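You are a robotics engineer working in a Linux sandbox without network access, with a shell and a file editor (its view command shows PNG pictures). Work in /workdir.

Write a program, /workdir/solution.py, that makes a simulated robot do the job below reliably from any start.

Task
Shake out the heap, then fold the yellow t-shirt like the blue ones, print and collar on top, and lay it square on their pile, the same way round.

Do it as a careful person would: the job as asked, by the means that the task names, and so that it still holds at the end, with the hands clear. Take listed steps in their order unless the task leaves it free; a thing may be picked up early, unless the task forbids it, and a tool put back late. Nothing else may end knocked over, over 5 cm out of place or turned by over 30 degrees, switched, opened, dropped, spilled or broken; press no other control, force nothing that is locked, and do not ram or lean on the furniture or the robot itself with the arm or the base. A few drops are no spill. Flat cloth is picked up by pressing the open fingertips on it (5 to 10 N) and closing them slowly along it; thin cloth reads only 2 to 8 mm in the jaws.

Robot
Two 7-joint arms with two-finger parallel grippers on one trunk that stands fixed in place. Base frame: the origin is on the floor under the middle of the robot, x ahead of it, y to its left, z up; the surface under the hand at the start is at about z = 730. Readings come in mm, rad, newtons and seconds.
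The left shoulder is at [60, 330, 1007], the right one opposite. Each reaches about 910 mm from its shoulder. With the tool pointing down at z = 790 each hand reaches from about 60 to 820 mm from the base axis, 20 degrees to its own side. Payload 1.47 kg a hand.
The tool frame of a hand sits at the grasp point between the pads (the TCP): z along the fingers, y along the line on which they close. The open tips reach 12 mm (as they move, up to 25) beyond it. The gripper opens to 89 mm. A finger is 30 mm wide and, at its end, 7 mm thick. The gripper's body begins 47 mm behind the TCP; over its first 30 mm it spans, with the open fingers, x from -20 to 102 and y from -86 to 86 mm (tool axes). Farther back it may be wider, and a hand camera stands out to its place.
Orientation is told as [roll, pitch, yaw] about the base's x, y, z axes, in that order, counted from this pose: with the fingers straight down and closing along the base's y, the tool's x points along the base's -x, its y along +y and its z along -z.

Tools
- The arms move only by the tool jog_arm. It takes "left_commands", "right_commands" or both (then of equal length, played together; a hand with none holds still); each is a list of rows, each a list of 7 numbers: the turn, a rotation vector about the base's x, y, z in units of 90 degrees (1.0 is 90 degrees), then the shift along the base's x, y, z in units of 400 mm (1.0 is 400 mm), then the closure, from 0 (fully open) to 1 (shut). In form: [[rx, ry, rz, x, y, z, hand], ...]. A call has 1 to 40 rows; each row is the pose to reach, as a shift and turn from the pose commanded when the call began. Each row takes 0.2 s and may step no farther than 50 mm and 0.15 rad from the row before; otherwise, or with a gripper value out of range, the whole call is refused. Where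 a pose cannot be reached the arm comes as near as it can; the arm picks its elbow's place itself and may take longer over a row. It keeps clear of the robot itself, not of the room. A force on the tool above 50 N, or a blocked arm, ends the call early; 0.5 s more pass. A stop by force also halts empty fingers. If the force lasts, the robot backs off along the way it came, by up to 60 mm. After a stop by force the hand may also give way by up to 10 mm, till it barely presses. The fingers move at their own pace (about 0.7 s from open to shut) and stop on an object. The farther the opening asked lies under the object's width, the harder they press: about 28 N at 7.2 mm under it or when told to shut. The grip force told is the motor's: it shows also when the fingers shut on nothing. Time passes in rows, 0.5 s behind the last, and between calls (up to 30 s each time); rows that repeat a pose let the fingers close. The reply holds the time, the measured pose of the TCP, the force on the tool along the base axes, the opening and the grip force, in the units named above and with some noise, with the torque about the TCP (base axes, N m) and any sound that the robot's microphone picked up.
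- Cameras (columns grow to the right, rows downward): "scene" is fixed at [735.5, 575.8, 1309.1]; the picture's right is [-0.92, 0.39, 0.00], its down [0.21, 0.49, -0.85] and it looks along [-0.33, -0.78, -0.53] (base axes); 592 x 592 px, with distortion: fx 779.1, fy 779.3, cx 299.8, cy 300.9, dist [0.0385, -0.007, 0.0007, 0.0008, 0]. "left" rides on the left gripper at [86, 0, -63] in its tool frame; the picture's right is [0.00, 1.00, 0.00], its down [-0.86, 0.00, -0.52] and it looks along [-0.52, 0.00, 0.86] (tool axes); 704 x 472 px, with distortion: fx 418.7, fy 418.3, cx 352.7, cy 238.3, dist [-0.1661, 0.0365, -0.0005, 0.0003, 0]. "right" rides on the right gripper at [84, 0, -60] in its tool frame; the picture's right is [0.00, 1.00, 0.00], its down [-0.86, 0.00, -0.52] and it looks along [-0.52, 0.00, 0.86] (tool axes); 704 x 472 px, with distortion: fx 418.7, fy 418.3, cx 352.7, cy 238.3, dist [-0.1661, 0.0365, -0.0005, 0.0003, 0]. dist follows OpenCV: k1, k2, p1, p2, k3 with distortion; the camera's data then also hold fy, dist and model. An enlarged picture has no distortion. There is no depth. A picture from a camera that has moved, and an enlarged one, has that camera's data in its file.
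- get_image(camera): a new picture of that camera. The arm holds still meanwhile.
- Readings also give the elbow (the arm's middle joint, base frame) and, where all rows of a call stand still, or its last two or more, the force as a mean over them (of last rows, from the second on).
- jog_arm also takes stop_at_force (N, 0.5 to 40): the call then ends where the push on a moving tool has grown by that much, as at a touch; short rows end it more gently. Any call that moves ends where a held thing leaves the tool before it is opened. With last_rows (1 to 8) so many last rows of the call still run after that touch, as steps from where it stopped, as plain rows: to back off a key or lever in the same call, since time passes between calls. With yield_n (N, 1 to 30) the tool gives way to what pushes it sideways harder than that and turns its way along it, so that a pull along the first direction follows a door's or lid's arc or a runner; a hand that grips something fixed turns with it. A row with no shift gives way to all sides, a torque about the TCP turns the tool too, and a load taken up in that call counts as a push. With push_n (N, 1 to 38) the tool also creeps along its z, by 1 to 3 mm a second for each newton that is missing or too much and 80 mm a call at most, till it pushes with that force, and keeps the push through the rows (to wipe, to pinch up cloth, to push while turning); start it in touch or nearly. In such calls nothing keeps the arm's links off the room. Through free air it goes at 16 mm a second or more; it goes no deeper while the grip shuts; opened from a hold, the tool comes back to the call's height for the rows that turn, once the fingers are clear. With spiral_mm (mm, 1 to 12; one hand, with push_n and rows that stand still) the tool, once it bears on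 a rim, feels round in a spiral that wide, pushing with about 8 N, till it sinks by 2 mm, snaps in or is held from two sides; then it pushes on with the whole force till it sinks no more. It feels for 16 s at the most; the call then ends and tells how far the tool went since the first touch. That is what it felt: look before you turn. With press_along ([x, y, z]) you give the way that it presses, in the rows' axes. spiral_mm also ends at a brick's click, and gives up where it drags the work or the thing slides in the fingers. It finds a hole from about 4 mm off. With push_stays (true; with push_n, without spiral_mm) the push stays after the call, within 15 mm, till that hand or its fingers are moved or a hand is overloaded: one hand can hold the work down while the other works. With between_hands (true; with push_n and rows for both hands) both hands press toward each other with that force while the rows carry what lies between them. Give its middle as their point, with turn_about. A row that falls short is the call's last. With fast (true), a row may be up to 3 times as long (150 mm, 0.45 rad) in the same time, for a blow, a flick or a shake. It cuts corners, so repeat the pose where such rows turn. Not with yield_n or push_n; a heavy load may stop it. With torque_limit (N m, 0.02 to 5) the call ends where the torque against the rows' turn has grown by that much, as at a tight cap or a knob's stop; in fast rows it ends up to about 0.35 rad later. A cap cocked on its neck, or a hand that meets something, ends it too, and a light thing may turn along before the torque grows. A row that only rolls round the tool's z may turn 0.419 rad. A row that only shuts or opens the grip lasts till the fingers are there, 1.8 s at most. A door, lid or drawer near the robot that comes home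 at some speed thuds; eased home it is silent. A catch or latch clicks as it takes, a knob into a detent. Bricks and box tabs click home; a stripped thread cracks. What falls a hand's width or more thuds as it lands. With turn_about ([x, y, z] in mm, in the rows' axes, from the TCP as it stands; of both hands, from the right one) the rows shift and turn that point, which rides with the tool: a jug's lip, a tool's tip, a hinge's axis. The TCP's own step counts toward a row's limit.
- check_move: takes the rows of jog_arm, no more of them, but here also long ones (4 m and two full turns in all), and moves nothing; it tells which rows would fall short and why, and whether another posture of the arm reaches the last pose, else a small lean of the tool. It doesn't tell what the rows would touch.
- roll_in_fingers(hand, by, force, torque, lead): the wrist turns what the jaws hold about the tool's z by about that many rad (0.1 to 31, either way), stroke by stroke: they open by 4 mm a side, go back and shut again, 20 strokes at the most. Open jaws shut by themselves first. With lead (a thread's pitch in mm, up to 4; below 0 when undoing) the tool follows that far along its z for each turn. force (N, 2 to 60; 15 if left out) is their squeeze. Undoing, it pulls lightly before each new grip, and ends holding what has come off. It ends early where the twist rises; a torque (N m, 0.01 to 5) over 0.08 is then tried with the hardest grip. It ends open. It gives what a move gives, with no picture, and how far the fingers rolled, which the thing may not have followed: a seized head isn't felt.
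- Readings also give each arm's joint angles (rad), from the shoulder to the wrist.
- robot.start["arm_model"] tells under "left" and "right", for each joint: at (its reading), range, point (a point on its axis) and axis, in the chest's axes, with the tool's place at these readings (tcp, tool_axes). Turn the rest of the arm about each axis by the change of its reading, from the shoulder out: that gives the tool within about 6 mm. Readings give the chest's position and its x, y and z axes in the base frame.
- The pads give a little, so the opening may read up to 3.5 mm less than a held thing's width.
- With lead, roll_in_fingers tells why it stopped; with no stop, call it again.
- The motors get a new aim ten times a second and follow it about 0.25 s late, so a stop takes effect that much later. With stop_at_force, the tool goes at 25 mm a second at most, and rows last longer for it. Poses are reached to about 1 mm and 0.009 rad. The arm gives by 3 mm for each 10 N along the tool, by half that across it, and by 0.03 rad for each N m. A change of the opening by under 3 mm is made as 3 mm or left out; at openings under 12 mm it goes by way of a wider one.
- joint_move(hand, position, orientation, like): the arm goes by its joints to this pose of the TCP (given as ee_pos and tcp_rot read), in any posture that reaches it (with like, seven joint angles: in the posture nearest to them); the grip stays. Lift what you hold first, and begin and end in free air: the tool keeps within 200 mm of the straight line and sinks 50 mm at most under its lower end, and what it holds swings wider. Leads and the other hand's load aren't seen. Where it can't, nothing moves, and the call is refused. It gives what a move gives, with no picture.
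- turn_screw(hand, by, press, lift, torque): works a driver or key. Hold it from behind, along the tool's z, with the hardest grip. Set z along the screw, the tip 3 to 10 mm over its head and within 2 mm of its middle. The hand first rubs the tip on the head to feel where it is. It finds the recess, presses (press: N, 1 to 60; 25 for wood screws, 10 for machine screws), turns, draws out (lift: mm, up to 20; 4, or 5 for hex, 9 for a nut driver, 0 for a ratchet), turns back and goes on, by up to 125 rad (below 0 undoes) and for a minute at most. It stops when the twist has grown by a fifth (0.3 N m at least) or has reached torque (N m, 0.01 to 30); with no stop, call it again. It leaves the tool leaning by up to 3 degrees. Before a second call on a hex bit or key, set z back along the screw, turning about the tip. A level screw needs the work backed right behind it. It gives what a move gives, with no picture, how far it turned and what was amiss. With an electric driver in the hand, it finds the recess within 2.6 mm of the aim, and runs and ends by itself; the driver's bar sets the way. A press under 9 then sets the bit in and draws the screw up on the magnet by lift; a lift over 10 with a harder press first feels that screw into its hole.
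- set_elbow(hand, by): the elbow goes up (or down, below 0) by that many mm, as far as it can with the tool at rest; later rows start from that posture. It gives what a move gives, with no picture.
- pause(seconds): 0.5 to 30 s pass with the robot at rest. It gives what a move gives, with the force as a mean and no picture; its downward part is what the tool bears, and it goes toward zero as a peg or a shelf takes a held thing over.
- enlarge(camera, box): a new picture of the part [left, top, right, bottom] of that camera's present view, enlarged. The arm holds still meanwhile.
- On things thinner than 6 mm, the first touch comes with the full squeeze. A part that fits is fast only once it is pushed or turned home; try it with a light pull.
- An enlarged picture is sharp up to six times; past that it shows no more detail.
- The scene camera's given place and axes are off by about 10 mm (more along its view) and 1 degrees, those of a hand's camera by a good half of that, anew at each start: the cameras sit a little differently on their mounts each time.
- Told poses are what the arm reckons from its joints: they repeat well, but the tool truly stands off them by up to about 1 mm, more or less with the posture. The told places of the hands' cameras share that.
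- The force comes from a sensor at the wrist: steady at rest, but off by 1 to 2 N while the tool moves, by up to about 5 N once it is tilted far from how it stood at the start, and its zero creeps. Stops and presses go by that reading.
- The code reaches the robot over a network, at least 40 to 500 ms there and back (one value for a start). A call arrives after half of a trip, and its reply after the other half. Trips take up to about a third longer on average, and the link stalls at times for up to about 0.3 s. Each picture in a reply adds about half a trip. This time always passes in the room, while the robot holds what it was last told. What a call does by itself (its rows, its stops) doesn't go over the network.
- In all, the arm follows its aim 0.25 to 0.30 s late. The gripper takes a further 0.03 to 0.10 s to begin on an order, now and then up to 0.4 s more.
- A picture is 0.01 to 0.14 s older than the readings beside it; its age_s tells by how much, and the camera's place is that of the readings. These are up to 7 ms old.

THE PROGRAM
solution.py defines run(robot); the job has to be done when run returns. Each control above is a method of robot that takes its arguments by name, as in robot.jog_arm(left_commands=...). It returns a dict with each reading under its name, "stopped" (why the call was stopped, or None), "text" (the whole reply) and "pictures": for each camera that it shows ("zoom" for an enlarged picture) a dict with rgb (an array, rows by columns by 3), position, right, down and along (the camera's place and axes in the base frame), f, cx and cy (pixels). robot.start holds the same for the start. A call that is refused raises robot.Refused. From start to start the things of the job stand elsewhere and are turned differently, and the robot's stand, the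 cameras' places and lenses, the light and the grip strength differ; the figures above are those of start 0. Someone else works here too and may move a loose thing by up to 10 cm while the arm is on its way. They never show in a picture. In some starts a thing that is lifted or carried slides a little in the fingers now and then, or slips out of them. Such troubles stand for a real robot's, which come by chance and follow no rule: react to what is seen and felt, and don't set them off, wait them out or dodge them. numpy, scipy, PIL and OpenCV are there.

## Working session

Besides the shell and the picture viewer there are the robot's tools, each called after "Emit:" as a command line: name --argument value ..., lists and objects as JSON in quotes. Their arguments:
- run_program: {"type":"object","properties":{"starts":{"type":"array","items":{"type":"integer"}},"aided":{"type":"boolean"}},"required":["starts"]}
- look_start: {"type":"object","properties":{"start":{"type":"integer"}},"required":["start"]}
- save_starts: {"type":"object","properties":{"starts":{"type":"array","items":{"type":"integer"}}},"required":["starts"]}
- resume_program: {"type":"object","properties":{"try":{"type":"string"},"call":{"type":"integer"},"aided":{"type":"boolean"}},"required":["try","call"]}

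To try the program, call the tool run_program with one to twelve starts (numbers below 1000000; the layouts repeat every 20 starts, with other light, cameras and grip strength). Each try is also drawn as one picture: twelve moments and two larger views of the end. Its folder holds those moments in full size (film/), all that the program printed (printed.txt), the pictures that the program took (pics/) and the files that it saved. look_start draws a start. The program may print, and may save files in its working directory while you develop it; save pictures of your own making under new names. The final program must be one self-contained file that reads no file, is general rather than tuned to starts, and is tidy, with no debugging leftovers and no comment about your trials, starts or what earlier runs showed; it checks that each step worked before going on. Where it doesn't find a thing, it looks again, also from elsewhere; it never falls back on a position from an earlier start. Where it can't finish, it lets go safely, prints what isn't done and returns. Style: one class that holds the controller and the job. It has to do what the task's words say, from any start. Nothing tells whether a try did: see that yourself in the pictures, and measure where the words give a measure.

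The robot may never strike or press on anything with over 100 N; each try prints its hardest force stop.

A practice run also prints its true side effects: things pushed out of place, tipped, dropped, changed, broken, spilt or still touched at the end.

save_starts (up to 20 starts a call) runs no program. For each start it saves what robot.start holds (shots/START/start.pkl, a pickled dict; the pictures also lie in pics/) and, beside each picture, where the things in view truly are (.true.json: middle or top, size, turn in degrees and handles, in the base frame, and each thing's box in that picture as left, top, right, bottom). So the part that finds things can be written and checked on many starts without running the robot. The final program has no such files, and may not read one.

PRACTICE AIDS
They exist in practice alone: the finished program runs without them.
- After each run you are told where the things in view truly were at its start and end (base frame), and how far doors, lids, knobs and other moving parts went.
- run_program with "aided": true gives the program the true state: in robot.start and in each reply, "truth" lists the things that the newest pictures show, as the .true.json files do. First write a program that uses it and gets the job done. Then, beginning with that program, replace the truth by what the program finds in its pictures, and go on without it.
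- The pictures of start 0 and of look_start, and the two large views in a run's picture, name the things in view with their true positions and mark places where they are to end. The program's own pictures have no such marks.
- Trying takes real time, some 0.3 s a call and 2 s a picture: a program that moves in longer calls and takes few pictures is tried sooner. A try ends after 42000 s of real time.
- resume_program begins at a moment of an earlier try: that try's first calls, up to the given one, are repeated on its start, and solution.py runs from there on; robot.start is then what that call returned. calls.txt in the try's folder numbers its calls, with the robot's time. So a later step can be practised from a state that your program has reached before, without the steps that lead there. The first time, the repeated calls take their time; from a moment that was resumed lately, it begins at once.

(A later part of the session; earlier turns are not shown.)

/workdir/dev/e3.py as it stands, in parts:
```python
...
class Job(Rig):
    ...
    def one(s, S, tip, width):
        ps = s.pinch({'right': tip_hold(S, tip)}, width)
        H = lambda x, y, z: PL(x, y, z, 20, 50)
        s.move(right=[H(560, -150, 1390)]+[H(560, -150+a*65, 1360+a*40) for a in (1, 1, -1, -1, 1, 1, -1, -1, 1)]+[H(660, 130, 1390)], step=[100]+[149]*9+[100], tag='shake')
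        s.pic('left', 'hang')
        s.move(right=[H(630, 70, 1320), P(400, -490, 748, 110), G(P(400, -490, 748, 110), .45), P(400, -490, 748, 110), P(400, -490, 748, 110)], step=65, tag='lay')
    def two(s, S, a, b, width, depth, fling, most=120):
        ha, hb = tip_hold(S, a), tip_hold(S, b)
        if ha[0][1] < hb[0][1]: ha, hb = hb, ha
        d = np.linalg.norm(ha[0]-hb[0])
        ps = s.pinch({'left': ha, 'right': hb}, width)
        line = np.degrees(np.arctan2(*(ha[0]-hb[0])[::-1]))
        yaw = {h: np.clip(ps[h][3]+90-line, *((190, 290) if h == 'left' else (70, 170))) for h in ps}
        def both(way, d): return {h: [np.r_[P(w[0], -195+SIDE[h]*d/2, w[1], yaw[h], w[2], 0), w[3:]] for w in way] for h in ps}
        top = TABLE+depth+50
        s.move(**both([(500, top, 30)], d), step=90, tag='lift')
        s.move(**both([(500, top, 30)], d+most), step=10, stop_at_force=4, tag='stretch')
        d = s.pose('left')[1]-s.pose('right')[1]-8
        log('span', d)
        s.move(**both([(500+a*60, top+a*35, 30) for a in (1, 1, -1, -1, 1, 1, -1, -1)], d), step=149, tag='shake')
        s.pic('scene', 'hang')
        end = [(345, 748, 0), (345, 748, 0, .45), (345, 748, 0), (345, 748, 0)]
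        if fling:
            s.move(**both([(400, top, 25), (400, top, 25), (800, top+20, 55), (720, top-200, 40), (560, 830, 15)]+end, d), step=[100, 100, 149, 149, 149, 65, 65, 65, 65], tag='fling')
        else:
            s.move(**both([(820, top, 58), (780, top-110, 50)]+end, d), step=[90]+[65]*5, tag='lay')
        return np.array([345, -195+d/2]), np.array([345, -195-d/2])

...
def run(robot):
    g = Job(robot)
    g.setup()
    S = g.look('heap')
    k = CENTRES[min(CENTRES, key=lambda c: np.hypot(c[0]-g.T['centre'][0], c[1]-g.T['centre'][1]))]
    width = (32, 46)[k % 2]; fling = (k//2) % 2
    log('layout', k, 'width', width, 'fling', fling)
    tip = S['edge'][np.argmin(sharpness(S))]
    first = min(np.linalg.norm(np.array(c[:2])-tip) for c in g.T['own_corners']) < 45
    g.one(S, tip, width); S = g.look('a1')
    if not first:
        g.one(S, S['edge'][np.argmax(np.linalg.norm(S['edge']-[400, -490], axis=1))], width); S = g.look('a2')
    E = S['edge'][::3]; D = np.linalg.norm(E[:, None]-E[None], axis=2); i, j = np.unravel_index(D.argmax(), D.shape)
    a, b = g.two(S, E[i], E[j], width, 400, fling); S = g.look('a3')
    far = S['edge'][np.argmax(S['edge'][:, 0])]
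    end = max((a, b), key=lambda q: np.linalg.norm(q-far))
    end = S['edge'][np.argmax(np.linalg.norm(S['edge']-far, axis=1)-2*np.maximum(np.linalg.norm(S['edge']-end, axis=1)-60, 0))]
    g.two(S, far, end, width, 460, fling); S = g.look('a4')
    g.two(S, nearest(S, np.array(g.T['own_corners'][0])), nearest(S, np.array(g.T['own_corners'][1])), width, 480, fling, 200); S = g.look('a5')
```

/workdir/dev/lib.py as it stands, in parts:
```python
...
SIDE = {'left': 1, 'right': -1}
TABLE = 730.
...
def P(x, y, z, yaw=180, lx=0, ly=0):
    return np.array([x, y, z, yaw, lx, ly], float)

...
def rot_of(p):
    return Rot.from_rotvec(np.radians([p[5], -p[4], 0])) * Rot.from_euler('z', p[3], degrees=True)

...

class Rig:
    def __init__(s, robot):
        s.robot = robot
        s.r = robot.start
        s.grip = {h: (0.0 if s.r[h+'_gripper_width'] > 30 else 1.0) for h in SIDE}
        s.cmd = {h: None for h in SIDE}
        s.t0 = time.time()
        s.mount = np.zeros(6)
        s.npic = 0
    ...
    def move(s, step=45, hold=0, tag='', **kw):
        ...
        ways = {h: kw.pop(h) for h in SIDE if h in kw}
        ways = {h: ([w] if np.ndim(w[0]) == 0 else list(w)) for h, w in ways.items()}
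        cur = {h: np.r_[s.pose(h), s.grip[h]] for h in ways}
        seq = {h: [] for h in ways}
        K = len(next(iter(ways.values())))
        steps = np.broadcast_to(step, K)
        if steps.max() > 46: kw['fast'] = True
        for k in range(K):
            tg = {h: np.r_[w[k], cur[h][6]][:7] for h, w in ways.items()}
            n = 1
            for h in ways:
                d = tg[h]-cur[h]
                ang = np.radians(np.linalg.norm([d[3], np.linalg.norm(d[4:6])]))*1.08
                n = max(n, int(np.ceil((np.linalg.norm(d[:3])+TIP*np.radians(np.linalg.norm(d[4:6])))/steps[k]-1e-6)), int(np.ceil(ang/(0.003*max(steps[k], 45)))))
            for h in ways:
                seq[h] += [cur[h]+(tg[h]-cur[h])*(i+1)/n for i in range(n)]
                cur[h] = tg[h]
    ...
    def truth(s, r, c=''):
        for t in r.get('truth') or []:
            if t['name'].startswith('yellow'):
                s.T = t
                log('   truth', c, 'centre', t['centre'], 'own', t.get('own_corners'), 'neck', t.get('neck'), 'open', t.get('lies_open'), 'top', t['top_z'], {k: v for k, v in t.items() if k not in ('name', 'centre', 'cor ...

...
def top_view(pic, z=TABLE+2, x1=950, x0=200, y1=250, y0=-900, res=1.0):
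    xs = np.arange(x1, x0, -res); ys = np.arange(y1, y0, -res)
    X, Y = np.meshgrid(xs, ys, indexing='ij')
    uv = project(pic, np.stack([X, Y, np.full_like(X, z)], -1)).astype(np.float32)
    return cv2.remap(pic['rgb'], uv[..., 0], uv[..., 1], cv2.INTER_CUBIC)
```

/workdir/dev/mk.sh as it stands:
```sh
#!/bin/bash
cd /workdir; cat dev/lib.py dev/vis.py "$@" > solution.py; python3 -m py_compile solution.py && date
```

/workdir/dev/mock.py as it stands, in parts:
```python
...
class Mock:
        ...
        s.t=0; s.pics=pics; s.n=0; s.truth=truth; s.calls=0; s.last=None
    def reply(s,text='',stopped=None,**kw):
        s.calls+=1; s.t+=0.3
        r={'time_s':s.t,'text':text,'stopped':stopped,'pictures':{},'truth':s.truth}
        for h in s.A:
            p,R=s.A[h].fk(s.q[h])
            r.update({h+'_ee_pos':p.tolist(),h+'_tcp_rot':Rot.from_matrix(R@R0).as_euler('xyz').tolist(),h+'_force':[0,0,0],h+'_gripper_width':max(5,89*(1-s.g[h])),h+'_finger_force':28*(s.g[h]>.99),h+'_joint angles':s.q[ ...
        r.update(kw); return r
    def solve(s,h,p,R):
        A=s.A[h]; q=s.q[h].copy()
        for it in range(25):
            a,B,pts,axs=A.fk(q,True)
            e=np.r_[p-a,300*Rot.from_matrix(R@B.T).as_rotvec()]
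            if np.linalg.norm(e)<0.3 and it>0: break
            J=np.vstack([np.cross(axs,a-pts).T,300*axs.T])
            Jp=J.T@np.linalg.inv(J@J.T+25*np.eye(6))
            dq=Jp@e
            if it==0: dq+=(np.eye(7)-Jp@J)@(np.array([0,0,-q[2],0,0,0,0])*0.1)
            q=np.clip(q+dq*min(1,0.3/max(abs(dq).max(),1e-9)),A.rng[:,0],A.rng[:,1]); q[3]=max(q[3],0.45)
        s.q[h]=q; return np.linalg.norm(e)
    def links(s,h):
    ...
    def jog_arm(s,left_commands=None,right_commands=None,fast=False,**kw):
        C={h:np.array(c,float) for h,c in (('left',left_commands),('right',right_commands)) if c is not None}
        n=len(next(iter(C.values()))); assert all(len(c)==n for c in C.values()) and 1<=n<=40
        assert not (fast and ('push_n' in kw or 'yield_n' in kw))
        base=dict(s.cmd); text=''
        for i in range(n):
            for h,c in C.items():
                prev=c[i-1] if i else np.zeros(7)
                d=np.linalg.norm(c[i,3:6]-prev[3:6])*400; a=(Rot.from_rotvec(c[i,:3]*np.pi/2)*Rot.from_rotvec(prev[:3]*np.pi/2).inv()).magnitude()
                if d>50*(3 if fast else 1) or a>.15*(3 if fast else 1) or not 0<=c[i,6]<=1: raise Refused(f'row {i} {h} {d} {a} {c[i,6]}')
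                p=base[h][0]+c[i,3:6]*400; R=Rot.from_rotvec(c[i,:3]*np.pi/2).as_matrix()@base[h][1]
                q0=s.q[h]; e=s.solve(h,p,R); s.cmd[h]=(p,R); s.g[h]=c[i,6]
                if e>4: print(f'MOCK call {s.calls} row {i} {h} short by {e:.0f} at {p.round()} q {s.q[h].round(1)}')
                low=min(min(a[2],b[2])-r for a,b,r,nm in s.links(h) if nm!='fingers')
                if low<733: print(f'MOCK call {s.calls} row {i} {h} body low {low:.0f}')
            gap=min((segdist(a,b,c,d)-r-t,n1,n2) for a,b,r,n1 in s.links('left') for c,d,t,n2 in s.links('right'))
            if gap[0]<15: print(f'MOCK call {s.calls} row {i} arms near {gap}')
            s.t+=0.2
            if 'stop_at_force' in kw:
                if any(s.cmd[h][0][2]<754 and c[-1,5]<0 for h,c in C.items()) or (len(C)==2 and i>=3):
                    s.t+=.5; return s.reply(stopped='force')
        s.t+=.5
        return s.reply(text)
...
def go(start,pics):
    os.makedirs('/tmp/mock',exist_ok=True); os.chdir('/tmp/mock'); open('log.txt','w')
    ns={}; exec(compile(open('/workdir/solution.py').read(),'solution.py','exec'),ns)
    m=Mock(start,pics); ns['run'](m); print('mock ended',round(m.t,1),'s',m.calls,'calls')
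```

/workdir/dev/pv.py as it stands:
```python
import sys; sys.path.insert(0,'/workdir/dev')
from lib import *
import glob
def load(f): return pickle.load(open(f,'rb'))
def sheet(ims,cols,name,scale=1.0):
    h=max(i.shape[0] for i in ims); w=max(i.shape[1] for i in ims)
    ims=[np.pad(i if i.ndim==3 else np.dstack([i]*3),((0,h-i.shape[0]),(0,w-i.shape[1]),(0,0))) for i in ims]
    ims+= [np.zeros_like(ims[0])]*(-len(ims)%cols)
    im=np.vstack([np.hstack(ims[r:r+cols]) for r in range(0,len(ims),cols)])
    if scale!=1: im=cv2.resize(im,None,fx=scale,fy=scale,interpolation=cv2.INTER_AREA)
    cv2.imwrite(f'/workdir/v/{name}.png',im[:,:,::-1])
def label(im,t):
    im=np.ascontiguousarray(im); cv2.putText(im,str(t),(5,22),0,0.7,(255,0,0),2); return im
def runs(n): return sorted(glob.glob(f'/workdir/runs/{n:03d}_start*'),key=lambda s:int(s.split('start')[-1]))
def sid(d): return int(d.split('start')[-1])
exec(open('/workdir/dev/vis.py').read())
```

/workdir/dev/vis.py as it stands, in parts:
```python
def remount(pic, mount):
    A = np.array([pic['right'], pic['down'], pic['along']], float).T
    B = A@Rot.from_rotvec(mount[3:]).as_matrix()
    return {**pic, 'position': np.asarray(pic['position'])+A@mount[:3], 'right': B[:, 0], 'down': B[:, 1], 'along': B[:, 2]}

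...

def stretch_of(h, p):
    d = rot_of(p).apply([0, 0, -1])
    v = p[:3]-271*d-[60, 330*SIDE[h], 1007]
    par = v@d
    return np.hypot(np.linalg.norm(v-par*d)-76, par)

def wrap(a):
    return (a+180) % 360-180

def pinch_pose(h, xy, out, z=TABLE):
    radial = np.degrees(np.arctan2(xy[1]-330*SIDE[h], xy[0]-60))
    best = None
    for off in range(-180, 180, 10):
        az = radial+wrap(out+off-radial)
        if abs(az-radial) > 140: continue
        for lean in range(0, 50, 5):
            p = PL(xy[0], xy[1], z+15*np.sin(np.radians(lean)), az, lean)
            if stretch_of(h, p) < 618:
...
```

```bash
cd /workdir; python3 - <<'EOF'
s=open('dev/mock.py').read()
s=s.replace("print(f'MOCK","s.say(f'MOCK")
s=s.replace("    def reply(s,","""    def say(s,t):
        s.said=getattr(s,'said',[])
        if s.calls not in s.said and len(s.said)<8: s.said.append(s.calls); print(t[:120])
    def reply(s,""")
s=s.replace("s.q[h]=q; return np.linalg.norm(e)","""if np.linalg.norm(e)>4: return np.linalg.norm(e)
        s.q[h]=q; return np.linalg.norm(e)""")
open('dev/mock.py','w').write(s)
s=open('dev/lib.py').read()
s=s.replace("class Rig:","""def stretch_of(h, p):
    d = rot_of(p).apply([0, 0, -1])
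    v = p[:3]-271*d-[60, 330*SIDE[h], 1007]
    par = v@d
    return np.hypot(np.linalg.norm(v-par*d)-76, par)

def within_reach(h, p):
    v = p[:3]-[60, 330*SIDE[h], 1007]
    flat = np.linalg.norm(v[:2])
    full = v[:2]/flat*(np.degrees(np.arctan2(flat, -v[2]))-20)
    q = np.array(p, float)
    for k in np.linspace(0, 1, 26):
        q[4:6] = p[4:6]+k*(full-p[4:6])
        if stretch_of(h, q) < 620: break
    return q

class Rig:""")
s=s.replace("tg = {h: np.r_[w[k], cur[h][6]][:7] for h, w in ways.items()}","tg = {h: within_reach(h, np.r_[w[k], cur[h][6]][:7]) for h, w in ways.items()}")
open('dev/lib.py','w').write(s)
s=open('dev/vis.py').read()
a=s.index('def stretch_of'); b=s.index('def wrap')
s=s[:a]+s[b:]
open('dev/vis.py','w').write(s)
s=open('dev/e3.py').read()
s=s.replace("[H(660, 130, 1390)]","[H(600, 100, 1380)]").replace("H(630, 70, 1320), P(400, -490","H(590, 60, 1320), P(400, -490").replace("(820, top, 58), (780, top-110, 50)","(790, top, 55), (760, top-110, 45)").replace("(800, top+20, 55)","(770, top+20, 55)")
s=s.replace("H(560, -150+a*65, 1360+a*40)","H(560, -150+a*58, 1360+a*40)")
open('dev/e3.py','w').write(s)
EOF
dev/mk.sh dev/e3.py; python3 -c "
import sys; sys.path.insert(0,'dev')
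from mock import *
for st in (0,3):
    d=f'/workdir/runs/004_start{st}/'
    go(st,[d+f'p_0{i}_v{i}.pkl' for i in (1,2,3,4,0)])
"
```

```text
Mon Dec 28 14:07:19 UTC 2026
MOCK call 53 row 6 arms near (np.float64(-16.45683889534234), 'knuckles', 'knuckles')
MOCK call 54 row 0 arms near (np.float64(-16.48341106987061), 'knuckles', 'knuckles')
MOCK call 55 row 0 arms near (np.float64(-16.484188774722153), 'knuckles', 'knuckles')
MOCK call 56 row 0 arms near (np.float64(-22.58388713154291), 'knuckles', 'knuckles')
MOCK call 57 row 0 arms near (np.float64(2.339813732179209), 'knuckles', 'knuckles')
mock ended 117.3 s 64 calls
MOCK call 53 row 12 arms near (np.float64(3.141217259706778), 'hand', 'wrist')
MOCK call 54 row 0 arms near (np.float64(2.4011891480994194), 'hand', 'wrist')
MOCK call 55 row 0 arms near (np.float64(2.404931975111154), 'hand', 'wrist')
MOCK call 56 row 0 arms near (np.float64(4.100648525339665), 'hand', 'wrist')
mock ended 118.9 s 64 calls
```

```bash
cd /workdir; sed -i "s/^        ps = s.pinch({'left': ha, 'right': hb}, width)/        if d < 170: log('too near'); return ha[0], hb[0]\n&/" dev/e3.py; dev/mk.sh dev/e3.py
```

```text
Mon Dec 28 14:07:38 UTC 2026
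```

Emit:
run_program --starts '[0,1,2,3,4,5,6,8,9,14,15,17]' --aided true

```text
start 0: the program ran to its end; ended at 141 s after 64 calls; force stops 0; side effects: none; picture: runs/005_start0/film.png
truly, at the start (base frame, mm): yellow t-shirt middle [521.0, -155.0, 758.0], its own corners (two of the hem, then the upper outer ends) [[490.0, -97.0, 732.0], [448.0, -178.0, 732.0], [449.0, -219.0, 731.0], [549.0, -66.0, 731.0]], the middle of its top edge [575.0, -241.0, 732.0], 21% lying open
truly, at the end (base frame, mm): yellow t-shirt middle [519.0, -207.0, 736.0], its own corners (two of the hem, then the upper outer ends) [[365.0, -361.0, 755.0], [356.0, -116.0, 756.0], [647.0, 10.0, 738.0], [632.0, -397.0, 737.0]], the middle of its top edge [715.0, -216.0, 735.0], 80% lying open

start 1: the program ran to its end; ended at 163 s after 64 calls; force stops 0; side effects: none; picture: runs/005_start1/film.png
truly, at the start (base frame, mm): yellow t-shirt middle [538.0, -153.0, 757.0], its own corners (two of the hem, then the upper outer ends) [[542.0, -144.0, 731.0], [496.0, -181.0, 731.0], [465.0, -205.0, 732.0], [610.0, -97.0, 731.0]], the middle of its top edge [431.0, -160.0, 733.0], 25% lying open
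truly, at the end (base frame, mm): yellow t-shirt middle [519.0, -203.0, 737.0], its own corners (two of the hem, then the upper outer ends) [[351.0, -360.0, 762.0], [358.0, -62.0, 752.0], [656.0, -36.0, 749.0], [604.0, -389.0, 733.0]], the middle of its top edge [718.0, -205.0, 735.0], 79% lying open

start 2: the program ran to its end; ended at 141 s after 64 calls; force stops 0; side effects: none; picture: runs/005_start2/film.png
truly, at the start (base frame, mm): yellow t-shirt middle [515.0, -162.0, 758.0], its own corners (two of the hem, then the upper outer ends) [[449.0, -156.0, 732.0], [493.0, -236.0, 732.0], [527.0, -258.0, 731.0], [457.0, -89.0, 731.0]], the middle of its top edge [616.0, -166.0, 732.0], 20% lying open
truly, at the end (base frame, mm): yellow t-shirt middle [538.0, -225.0, 734.0], its own corners (two of the hem, then the upper outer ends) [[356.0, -373.0, 763.0], [357.0, -89.0, 756.0], [651.0, 9.0, 736.0], [626.0, -466.0, 735.0]], the middle of its top edge [734.0, -236.0, 733.0], 88% lying open

start 3: the program ran to its end; ended at 155 s after 64 calls; force stops 0; side effects: none; picture: runs/005_start3/film.png
truly, at the start (base frame, mm): yellow t-shirt middle [516.0, -151.0, 757.0], its own corners (two of the hem, then the upper outer ends) [[506.0, -145.0, 731.0], [537.0, -195.0, 731.0], [557.0, -230.0, 732.0], [469.0, -71.0, 731.0]], the middle of its top edge [507.0, -258.0, 733.0], 24% lying open
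truly, at the end (base frame, mm): yellow t-shirt middle [518.0, -235.0, 737.0], its own corners (two of the hem, then the upper outer ends) [[305.0, -75.0, 738.0], [319.0, -272.0, 771.0], [595.0, -421.0, 751.0], [639.0, -46.0, 731.0]], the middle of its top edge [708.0, -273.0, 732.0], 80% lying open

start 4: the program ran to its end; ended at 150 s after 64 calls; force stops 0; side effects: none; picture: runs/005_start4/film.png
truly, at the start (base frame, mm): yellow t-shirt middle [523.0, -148.0, 757.0], its own corners (two of the hem, then the upper outer ends) [[517.0, -139.0, 731.0], [522.0, -197.0, 731.0], [523.0, -238.0, 732.0], [518.0, -56.0, 731.0]], the middle of its top edge [467.0, -239.0, 733.0], 24% lying open
truly, at the end (base frame, mm): yellow t-shirt middle [451.0, -240.0, 742.0], its own corners (two of the hem, then the upper outer ends) [[398.0, -72.0, 742.0], [500.0, -35.0, 740.0], [672.0, -311.0, 738.0], [422.0, -264.0, 747.0]], the middle of its top edge [490.0, -295.0, 732.0], 50% lying open

start 5: the program ran to its end; ended at 190 s after 64 calls; force stops 0; side effects: none; picture: runs/005_start5/film.png
truly, at the start (base frame, mm): yellow t-shirt middle [509.0, -159.0, 757.0], its own corners (two of the hem, then the upper outer ends) [[499.0, -159.0, 731.0], [552.0, -183.0, 731.0], [588.0, -201.0, 732.0], [426.0, -119.0, 731.0]], the middle of its top edge [562.0, -252.0, 733.0], 24% lying open
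truly, at the end (base frame, mm): yellow t-shirt middle [509.0, -220.0, 738.0], its own corners (two of the hem, then the upper outer ends) [[340.0, -122.0, 746.0], [304.0, -330.0, 764.0], [570.0, -273.0, 731.0], [604.0, -85.0, 731.0]], the middle of its top edge [703.0, -247.0, 732.0], 64% lying open

start 6: the program ran to its end; ended at 127 s after 56 calls; force stops 0; side effects: none; picture: runs/005_start6/film.png
truly, at the start (base frame, mm): yellow t-shirt middle [528.0, -148.0, 757.0], its own corners (two of the hem, then the upper outer ends) [[525.0, -138.0, 731.0], [512.0, -195.0, 731.0], [502.0, -234.0, 732.0], [550.0, -59.0, 731.0]], the middle of its top edge [447.0, -219.0, 733.0], 24% lying open; die sandwich leaflet middle [959.0, 386.0, 863.0], turned -90.0 degrees
truly, at the end (base frame, mm): yellow t-shirt middle [415.0, -155.0, 740.0], its own corners (two of the hem, then the upper outer ends) [[571.0, -176.0, 732.0], [613.0, -293.0, 738.0], [315.0, -352.0, 737.0], [396.0, -98.0, 745.0]], the middle of its top edge [370.0, -109.0, 736.0], 52% lying open

start 8: the program ran to its end; ended at 123 s after 56 calls; force stops 0; side effects: none; picture: runs/005_start8/film.png
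truly, at the start (base frame, mm): yellow t-shirt middle [516.0, -171.0, 758.0], its own corners (two of the hem, then the upper outer ends) [[465.0, -212.0, 732.0], [553.0, -238.0, 732.0], [593.0, -229.0, 731.0], [423.0, -160.0, 731.0]], the middle of its top edge [590.0, -101.0, 732.0], 20% lying open
truly, at the end (base frame, mm): yellow t-shirt middle [591.0, -405.0, 746.0], its own corners (two of the hem, then the upper outer ends) [[406.0, -445.0, 732.0], [523.0, -439.0, 746.0], [748.0, -392.0, 748.0], [678.0, -420.0, 733.0]], the middle of its top edge [735.0, -446.0, 732.0], 30% lying open

start 9: the program ran to its end; ended at 154 s after 56 calls; force stops 0; side effects: none; picture: runs/005_start9/film.png
truly, at the start (base frame, mm): yellow t-shirt middle [515.0, -178.0, 757.0], its own corners (two of the hem, then the upper outer ends) [[513.0, -189.0, 731.0], [550.0, -143.0, 731.0], [576.0, -113.0, 732.0], [456.0, -249.0, 731.0]], the middle of its top edge [619.0, -151.0, 733.0], 24% lying open
truly, at the end (base frame, mm): yellow t-shirt middle [462.0, -191.0, 735.0], its own corners (two of the hem, then the upper outer ends) [[358.0, -314.0, 737.0], [466.0, -416.0, 732.0], [721.0, -210.0, 735.0], [346.0, 22.0, 753.0]], the middle of its top edge [540.0, -32.0, 732.0], 81% lying open

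start 14: the program ran to its end; ended at 138 s after 56 calls; force stops 0; side effects: none; picture: runs/005_start14/film.png
truly, at the start (base frame, mm): yellow t-shirt middle [532.0, -181.0, 757.0], its own corners (two of the hem, then the upper outer ends) [[540.0, -188.0, 731.0], [519.0, -133.0, 731.0], [506.0, -95.0, 732.0], [563.0, -267.0, 731.0]], the middle of its top edge [560.0, -77.0, 733.0], 24% lying open
truly, at the end (base frame, mm): yellow t-shirt middle [408.0, -145.0, 742.0], its own corners (two of the hem, then the upper outer ends) [[341.0, -383.0, 736.0], [478.0, -292.0, 731.0], [497.0, -46.0, 738.0], [495.0, -146.0, 748.0]], the middle of its top edge [339.0, -4.0, 739.0], 48% lying open

start 15: the program ran to its end; ended at 149 s after 64 calls; force stops 0; side effects: none; picture: runs/005_start15/film.png
truly, at the start (base frame, mm): yellow t-shirt middle [518.0, -173.0, 758.0], its own corners (two of the hem, then the upper outer ends) [[482.0, -228.0, 732.0], [573.0, -227.0, 732.0], [608.0, -206.0, 731.0], [426.0, -190.0, 731.0]], the middle of its top edge [569.0, -85.0, 732.0], 20% lying open
truly, at the end (base frame, mm): yellow t-shirt middle [518.0, -201.0, 734.0], its own corners (two of the hem, then the upper outer ends) [[353.0, -343.0, 743.0], [354.0, -34.0, 749.0], [637.0, 33.0, 739.0], [612.0, -451.0, 734.0]], the middle of its top edge [719.0, -211.0, 733.0], 91% lying open

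start 17: the program ran to its end; ended at 152 s after 64 calls; force stops 0; side effects: none; picture: runs/005_start17/film.png
truly, at the start (base frame, mm): yellow t-shirt middle [531.0, -156.0, 758.0], its own corners (two of the hem, then the upper outer ends) [[561.0, -98.0, 732.0], [470.0, -109.0, 732.0], [438.0, -133.0, 731.0], [620.0, -129.0, 731.0]], the middle of its top edge [490.0, -249.0, 732.0], 20% lying open
truly, at the end (base frame, mm): yellow t-shirt middle [516.0, -214.0, 735.0], its own corners (two of the hem, then the upper outer ends) [[347.0, -375.0, 761.0], [326.0, -101.0, 754.0], [637.0, 17.0, 734.0], [605.0, -348.0, 731.0]], the middle of its top edge [712.0, -229.0, 733.0], 86% lying open
```

```bash
cd /workdir; cat > dev/show.py <<'EOF'
from pv import *
import re
def tv(f,res=2.5):
    p=load(f); im=top_view(remount(p,p['mount']),TABLE+5,900,240,190,-620,res).copy()
    for t in p.get('truth') or []:
        if t['name'].startswith('yellow'):
            for i,c in enumerate(t['own_corners']+[t['neck']]): cv2.putText(im,'HHSSN'[i],(int((190-c[1])/res-4),int((900-c[0])/res+4)),0,.4,(0,0,255),1)
            cv2.putText(im,str(t['lies_open']),(im.shape[1]-50,20),0,.55,(200,0,0),1)
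    return im
def table(n,names,ids=None,res=2.5,out='a'):
    ims=[]
    for d in runs(n):
        if ids and sid(d) not in ids: continue
        for nm in names:
            f=glob.glob(f'{d}/p_*_{nm}.pkl')
            ims.append(label(tv(f[0],res),f'{sid(d)} {nm}') if f else np.zeros((10,10,3),np.uint8))
    sheet(ims,len(names) if len(names)>2 else 4,out)
EOF
python3 -c "
import sys; sys.path.insert(0,'dev')
from show import *
table(5,['a1','a2','a3','a4','a5'],[0,1,2,3,4,5],out='a')
table(5,['a1','a2','a3','a4','a5'],[6,8,9,14,15,17],out='b')
"
```

```text
(no output)
```

View /workdir/v/a.png

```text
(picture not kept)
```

View /workdir/v/b.png

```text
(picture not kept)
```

```bash
cd /workdir; cat > dev/lg.py <<'EOF'
import sys,re
def brief(path,pat='.'):
    out=[];t0=r0=0
    for l in open(path):
        m=re.match(r'\[([\d.]+) real (\d+)\] (\w+) (\S*) ?(n=\d+)?',l)
        if not m:
            if not l.startswith(('   truth','pinch')) and re.search(pat,l): out.append(l.strip()[:150])
            continue
        t,r=float(m[1]),int(m[2])
        hs=re.findall(r'([LR]) \[\s*(\S+)\s+(\S+)\s+(\S+).*?\] w([\d.]+) F\[(.*?)\]',l)
        tail=l.split(']')[-1].strip()[:90]
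        s=f"{t:.0f} {m[4]} {m[5] or ''} {t-t0:.1f}s/{r-r0} "+' '.join(f"{h[0]}z{float(h[3]):.0f} w{h[4]} F{','.join(str(round(float(x))) for x in h[5].split(','))}" for h in hs)+' '+tail
        if re.search(pat,s): out.append(s)
        t0,r0=t,r
    return out
if __name__=='__main__':
    print('\n'.join(brief(sys.argv[1],sys.argv[2] if len(sys.argv)>2 else '.')))
EOF
python3 dev/lg.py runs/005_start15/log.txt | tail -n +8; for s in 8 14 3; do echo == $s; python3 dev/lg.py runs/005_start$s/log.txt 'close|stretch|span|stop|reach' | cut -c1-110; done; for d in runs/005*; do echo -n "$(basename $d) $(grep layout $d/log.txt) "; grep real $d/log.txt | tail -1 | cut -c1-20; done
```

```text
21 look n=7 2.7s/8 Lz1050 w88.7 F0,0,0 Rz1333 w88.7 F0,0,-2 
area 28280.25
layout 15 width 46 fling 1
23 above n=7 2.5s/22 Lz1080 w88.7 F0,1,0 Rz774 w46.4 F1,-1,0 
25 down n=4 1.6s/51 Rz732 w46.4 F0,-1,4 
33 close n=8 8.2s/665 Rz840 w6.5 F0,0,-1 
38 shake n=18 5.3s/368 Rz1381 w6.1 F-1,-1,-5 
44 lay n=18 5.7s/285 Rz748 w48.8 F0,0,0 
46 look n=7 2.0s/8 Lz1050 w88.7 F0,0,0 Rz1334 w88.3 F0,0,-2 
area 53480.25
49 above n=7 2.7s/10 Lz1080 w88.7 F0,1,0 Rz775 w45.6 F0,0,0 
50 down n=4 1.5s/43 Rz732 w45.6 F0,-1,4 
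54 close n=8 3.6s/191 Rz840 w4.0 F0,0,-1 
58 shake n=18 4.7s/154 Rz1379 w3.6 F0,0,-4 
63 lay n=18 4.9s/174 Rz748 w48.5 F1,0,0 
65 look n=7 2.1s/6 Lz1050 w88.7 F0,0,0 Rz1334 w88.7 F0,0,-2 
area 46937.25
69 above n=7 3.4s/12 Lz775 w46.4 F0,0,0 Rz775 w45.6 F0,0,0 
70 down n=4 1.4s/26 Lz731 w46.7 F0,1,4 Rz730 w45.6 F0,0,0 
79 close n=8 8.5s/335 Lz841 w4.4 F0,0,0 Rz840 w4.8 F0,0,0 
81 lift n=5 2.5s/81 Lz1179 w4.4 F0,0,0 Rz1181 w4.4 F0,0,-2 
84 stretch n=6 3.0s/103 Lz1179 w4.4 F0,-2,0 Rz1180 w4.4 F0,2,-2 
span 512.6828316724557
88 shake n=8 3.3s/115 Lz1145 w4.4 F0,-1,0 Rz1145 w4.4 F0,2,-2 
92 fling n=16 4.5s/145 Lz748 w48.8 F0,0,0 Rz748 w49.2 F0,0,0 
94 look n=7 2.2s/10 Lz1050 w88.7 F0,0,0 Rz1333 w88.7 F0,0,-2 
area 98547.75
98 above n=9 3.7s/14 Lz775 w46.4 F0,0,0 Rz776 w46.0 F0,0,0 
99 down n=4 1.5s/29 Lz731 w46.7 F0,1,5 Rz732 w46.4 F0,0,4 
108 close n=8 8.5s/357 Lz840 w4.4 F0,0,0 Rz840 w4.0 F0,0,0 
110 lift n=6 2.1s/77 Lz1241 w4.4 F0,-3,0 Rz1242 w4.4 F0,3,-2 
112 stretch n=6 1.7s/53 Lz1241 w4.8 F-1,-5,-1 Rz1242 w3.6 F0,6,-2 stopped in row 3 (right hand): the force on the tool changed by as much as was asked; the 
span 463.2725478771487
115 shake n=8 3.1s/92 Lz1206 w4.8 F-1,-4,0 Rz1204 w3.6 F1,5,-2 
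120 fling n=16 4.9s/146 Lz747 w48.8 F0,0,0 Rz745 w48.8 F1,0,0 
off left [ 2.1  3.4 -1.   0.3  0.3  0.7]
off right [ 0.2 -3.5 -2.7  0.  -0.1 -0.3]
122 look n=7 2.1s/27 Lz1049 w88.3 F0,0,0 Rz1331 w88.7 F0,0,-2 
off right [ 0.4 -3.1 -2.6  0.   0.2 -0.3]
area 106317.0
125 above n=7 3.4s/12 Lz774 w46.0 F0,0,0 Rz772 w45.6 F0,0,0 
off right [-0.3 -4.1 -2.5  0.2 -0.3 -0.6]
127 down n=4 1.5s/23 Lz732 w46.4 F0,0,5 Rz731 w46.4 F0,1,6 
135 close n=8 8.4s/262 Lz838 w3.6 F0,-1,-1 Rz835 w4.0 F0,1,-1 
off left [-0.   3.2 -3.7  0.4 -0.3  0.6]
off right [ 0.  -2.9 -4.6  0.3 -0.2 -0.4]
137 lift n=6 1.8s/46 Lz1257 w3.6 F1,0,-1 Rz1257 w4.0 F1,0,-3 
off left [ 1.   3.  -2.9  0.4 -0.2  0.6]
off right [ 0.5 -4.  -2.8 -0.1 -0.3 -0.6]
139 stretch n=10 1.7s/36 Lz1258 w3.6 F0,-3,0 Rz1257 w4.0 F0,4,-3 stopped in row 3 (left hand): the force on the tool changed by as much as was asked; the c
span 313.0030003533321
141 shake n=8 2.7s/105 Lz1225 w3.6 F0,-2,0 Rz1225 w4.0 F0,2,-2 
146 fling n=16 5.2s/282 Lz749 w49.2 F1,0,0 Rz749 w48.5 F0,0,0 
149 look n=7 2.2s/17 Lz1052 w88.7 F0,0,0 Rz1334 w88.7 F0,0,-2 
area 134514.0
== 8
33 close n=8 7.7s/599 Rz840 w3.7 F0,0,-1 
56 close n=8 7.2s/377 Rz841 w6.4 F0,0,0 
81 close n=8 8.6s/360 Lz840 w4.4 F0,0,0 Rz840 w2.8 F0,0,0 
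86 stretch n=6 3.2s/97 Lz1179 w4.4 F0,-3,1 Rz1180 w2.8 F0,3,0 stopped in row 6 (left hand): the force on the t
span 486.82872069542225
100 above n=9 3.7s/15 Lz891 w31.5 F-4,0,-1 Rz926 w31.5 F0,1,-2 left hand out of reach, approached as far as th
103 down n=12 3.3s/10 Lz832 w31.5 F0,0,1 Rz828 w31.5 F0,0,0 left hand out of reach, approached as far as the a
105 close n=10 1.4s/5 Lz800 w28.8 F0,0,1 Rz818 w28.3 F0,0,0 right hand out of reach, approached as far as the 
108 lift n=7 2.8s/8 Lz1239 w28.8 F0,0,1 Rz1239 w28.3 F0,0,0 stops so far: 1
111 stretch n=6 3.8s/11 Lz1240 w28.8 F0,0,1 Rz1240 w28.3 F0,0,0 stops so far: 1
span 505.21680234980477
114 shake n=8 2.8s/9 Lz1206 w28.8 F0,0,1 Rz1204 w28.3 F0,0,0 stops so far: 1
119 lay n=19 5.0s/33 Lz748 w48.8 F0,0,0 Rz748 w48.3 F0,0,0 stops so far: 1
121 look n=8 2.2s/11 Lz1050 w88.8 F0,0,0 Rz1333 w88.3 F0,0,1 stops so far: 1
123 look n=4 1.8s/8 Lz1050 w88.8 F0,0,0 Rz1333 w88.3 F0,0,1 stops so far: 1
== 14
36 close n=8 7.9s/651 Rz840 w4.4 F0,0,0 
64 close n=8 8.3s/321 Rz840 w4.4 F0,0,0 
90 close n=8 8.2s/388 Lz840 w4.0 F0,0,0 Rz840 w6.0 F0,0,0 
94 stretch n=6 1.9s/67 Lz1180 w4.0 F0,0,0 Rz1179 w0.0 F0,0,0 stopped in row 4 (right hand): the held thing lef
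span 471.5083570968193
119 close n=8 8.1s/345 Lz841 w2.0 F0,0,-1 Rz843 w4.0 F0,0,0 
125 stretch n=6 2.8s/80 Lz1241 w2.0 F0,-4,0 Rz1242 w3.6 F0,4,0 stopped in row 5 (left hand): the force on the 
span 418.68475824700585
== 3
36 close n=8 8.1s/610 Rz840 w6.1 F0,0,0 
58 close n=8 3.9s/199 Rz839 w4.8 F0,0,0 
83 close n=8 8.3s/436 Lz840 w6.7 F0,0,0 Rz840 w4.5 F0,0,0 
88 stretch n=6 2.3s/96 Lz1179 w6.7 F0,-3,0 Rz1178 w3.8 F0,3,0 stopped in row 4 (left hand): the force on the t
span 460.8651966618606
109 close n=8 5.5s/203 Lz840 w3.5 F0,0,0 Rz842 w4.8 F0,0,0 
114 stretch n=6 2.0s/62 Lz1241 w3.5 F0,-4,0 Rz1241 w4.8 F0,4,0 stopped in row 3 (left hand): the force on the 
span 363.19090549597064
139 close n=8 8.6s/265 Lz840 w3.8 F-1,0,0 Rz841 w3.5 F0,0,0 
144 stretch n=11 1.9s/94 Lz1260 w3.8 F1,-5,0 Rz1261 w3.2 F0,4,0 stopped in row 3 (right hand): the force on th
span 262.43338804693366
005_start0 layout 0 width 32 fling 0 [140.4 real 4501] jo
005_start1 layout 1 width 46 fling 0 [162.6 real 4703] jo
005_start14 layout 14 width 32 fling 1 [136.8 real 4022] jo
005_start15 layout 15 width 46 fling 1 [148.7 real 4476] jo
005_start17 layout 17 width 46 fling 0 [151.2 real 4512] jo
005_start2 layout 2 width 32 fling 1 [140.3 real 4286] jo
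005_start3 layout 3 width 46 fling 1 [153.7 real 4728] jo
005_start4 layout 4 width 32 fling 0 [149.3 real 4924] jo
005_start5 layout 5 width 46 fling 0 [188.1 real 5087] jo
005_start6 layout 6 width 32 fling 1 [126.3 real 3710] jo
005_start8 layout 8 width 32 fling 0 [123.1 real 3128] jo
005_start9 layout 9 width 46 fling 0 [152.5 real 3962] jo
```

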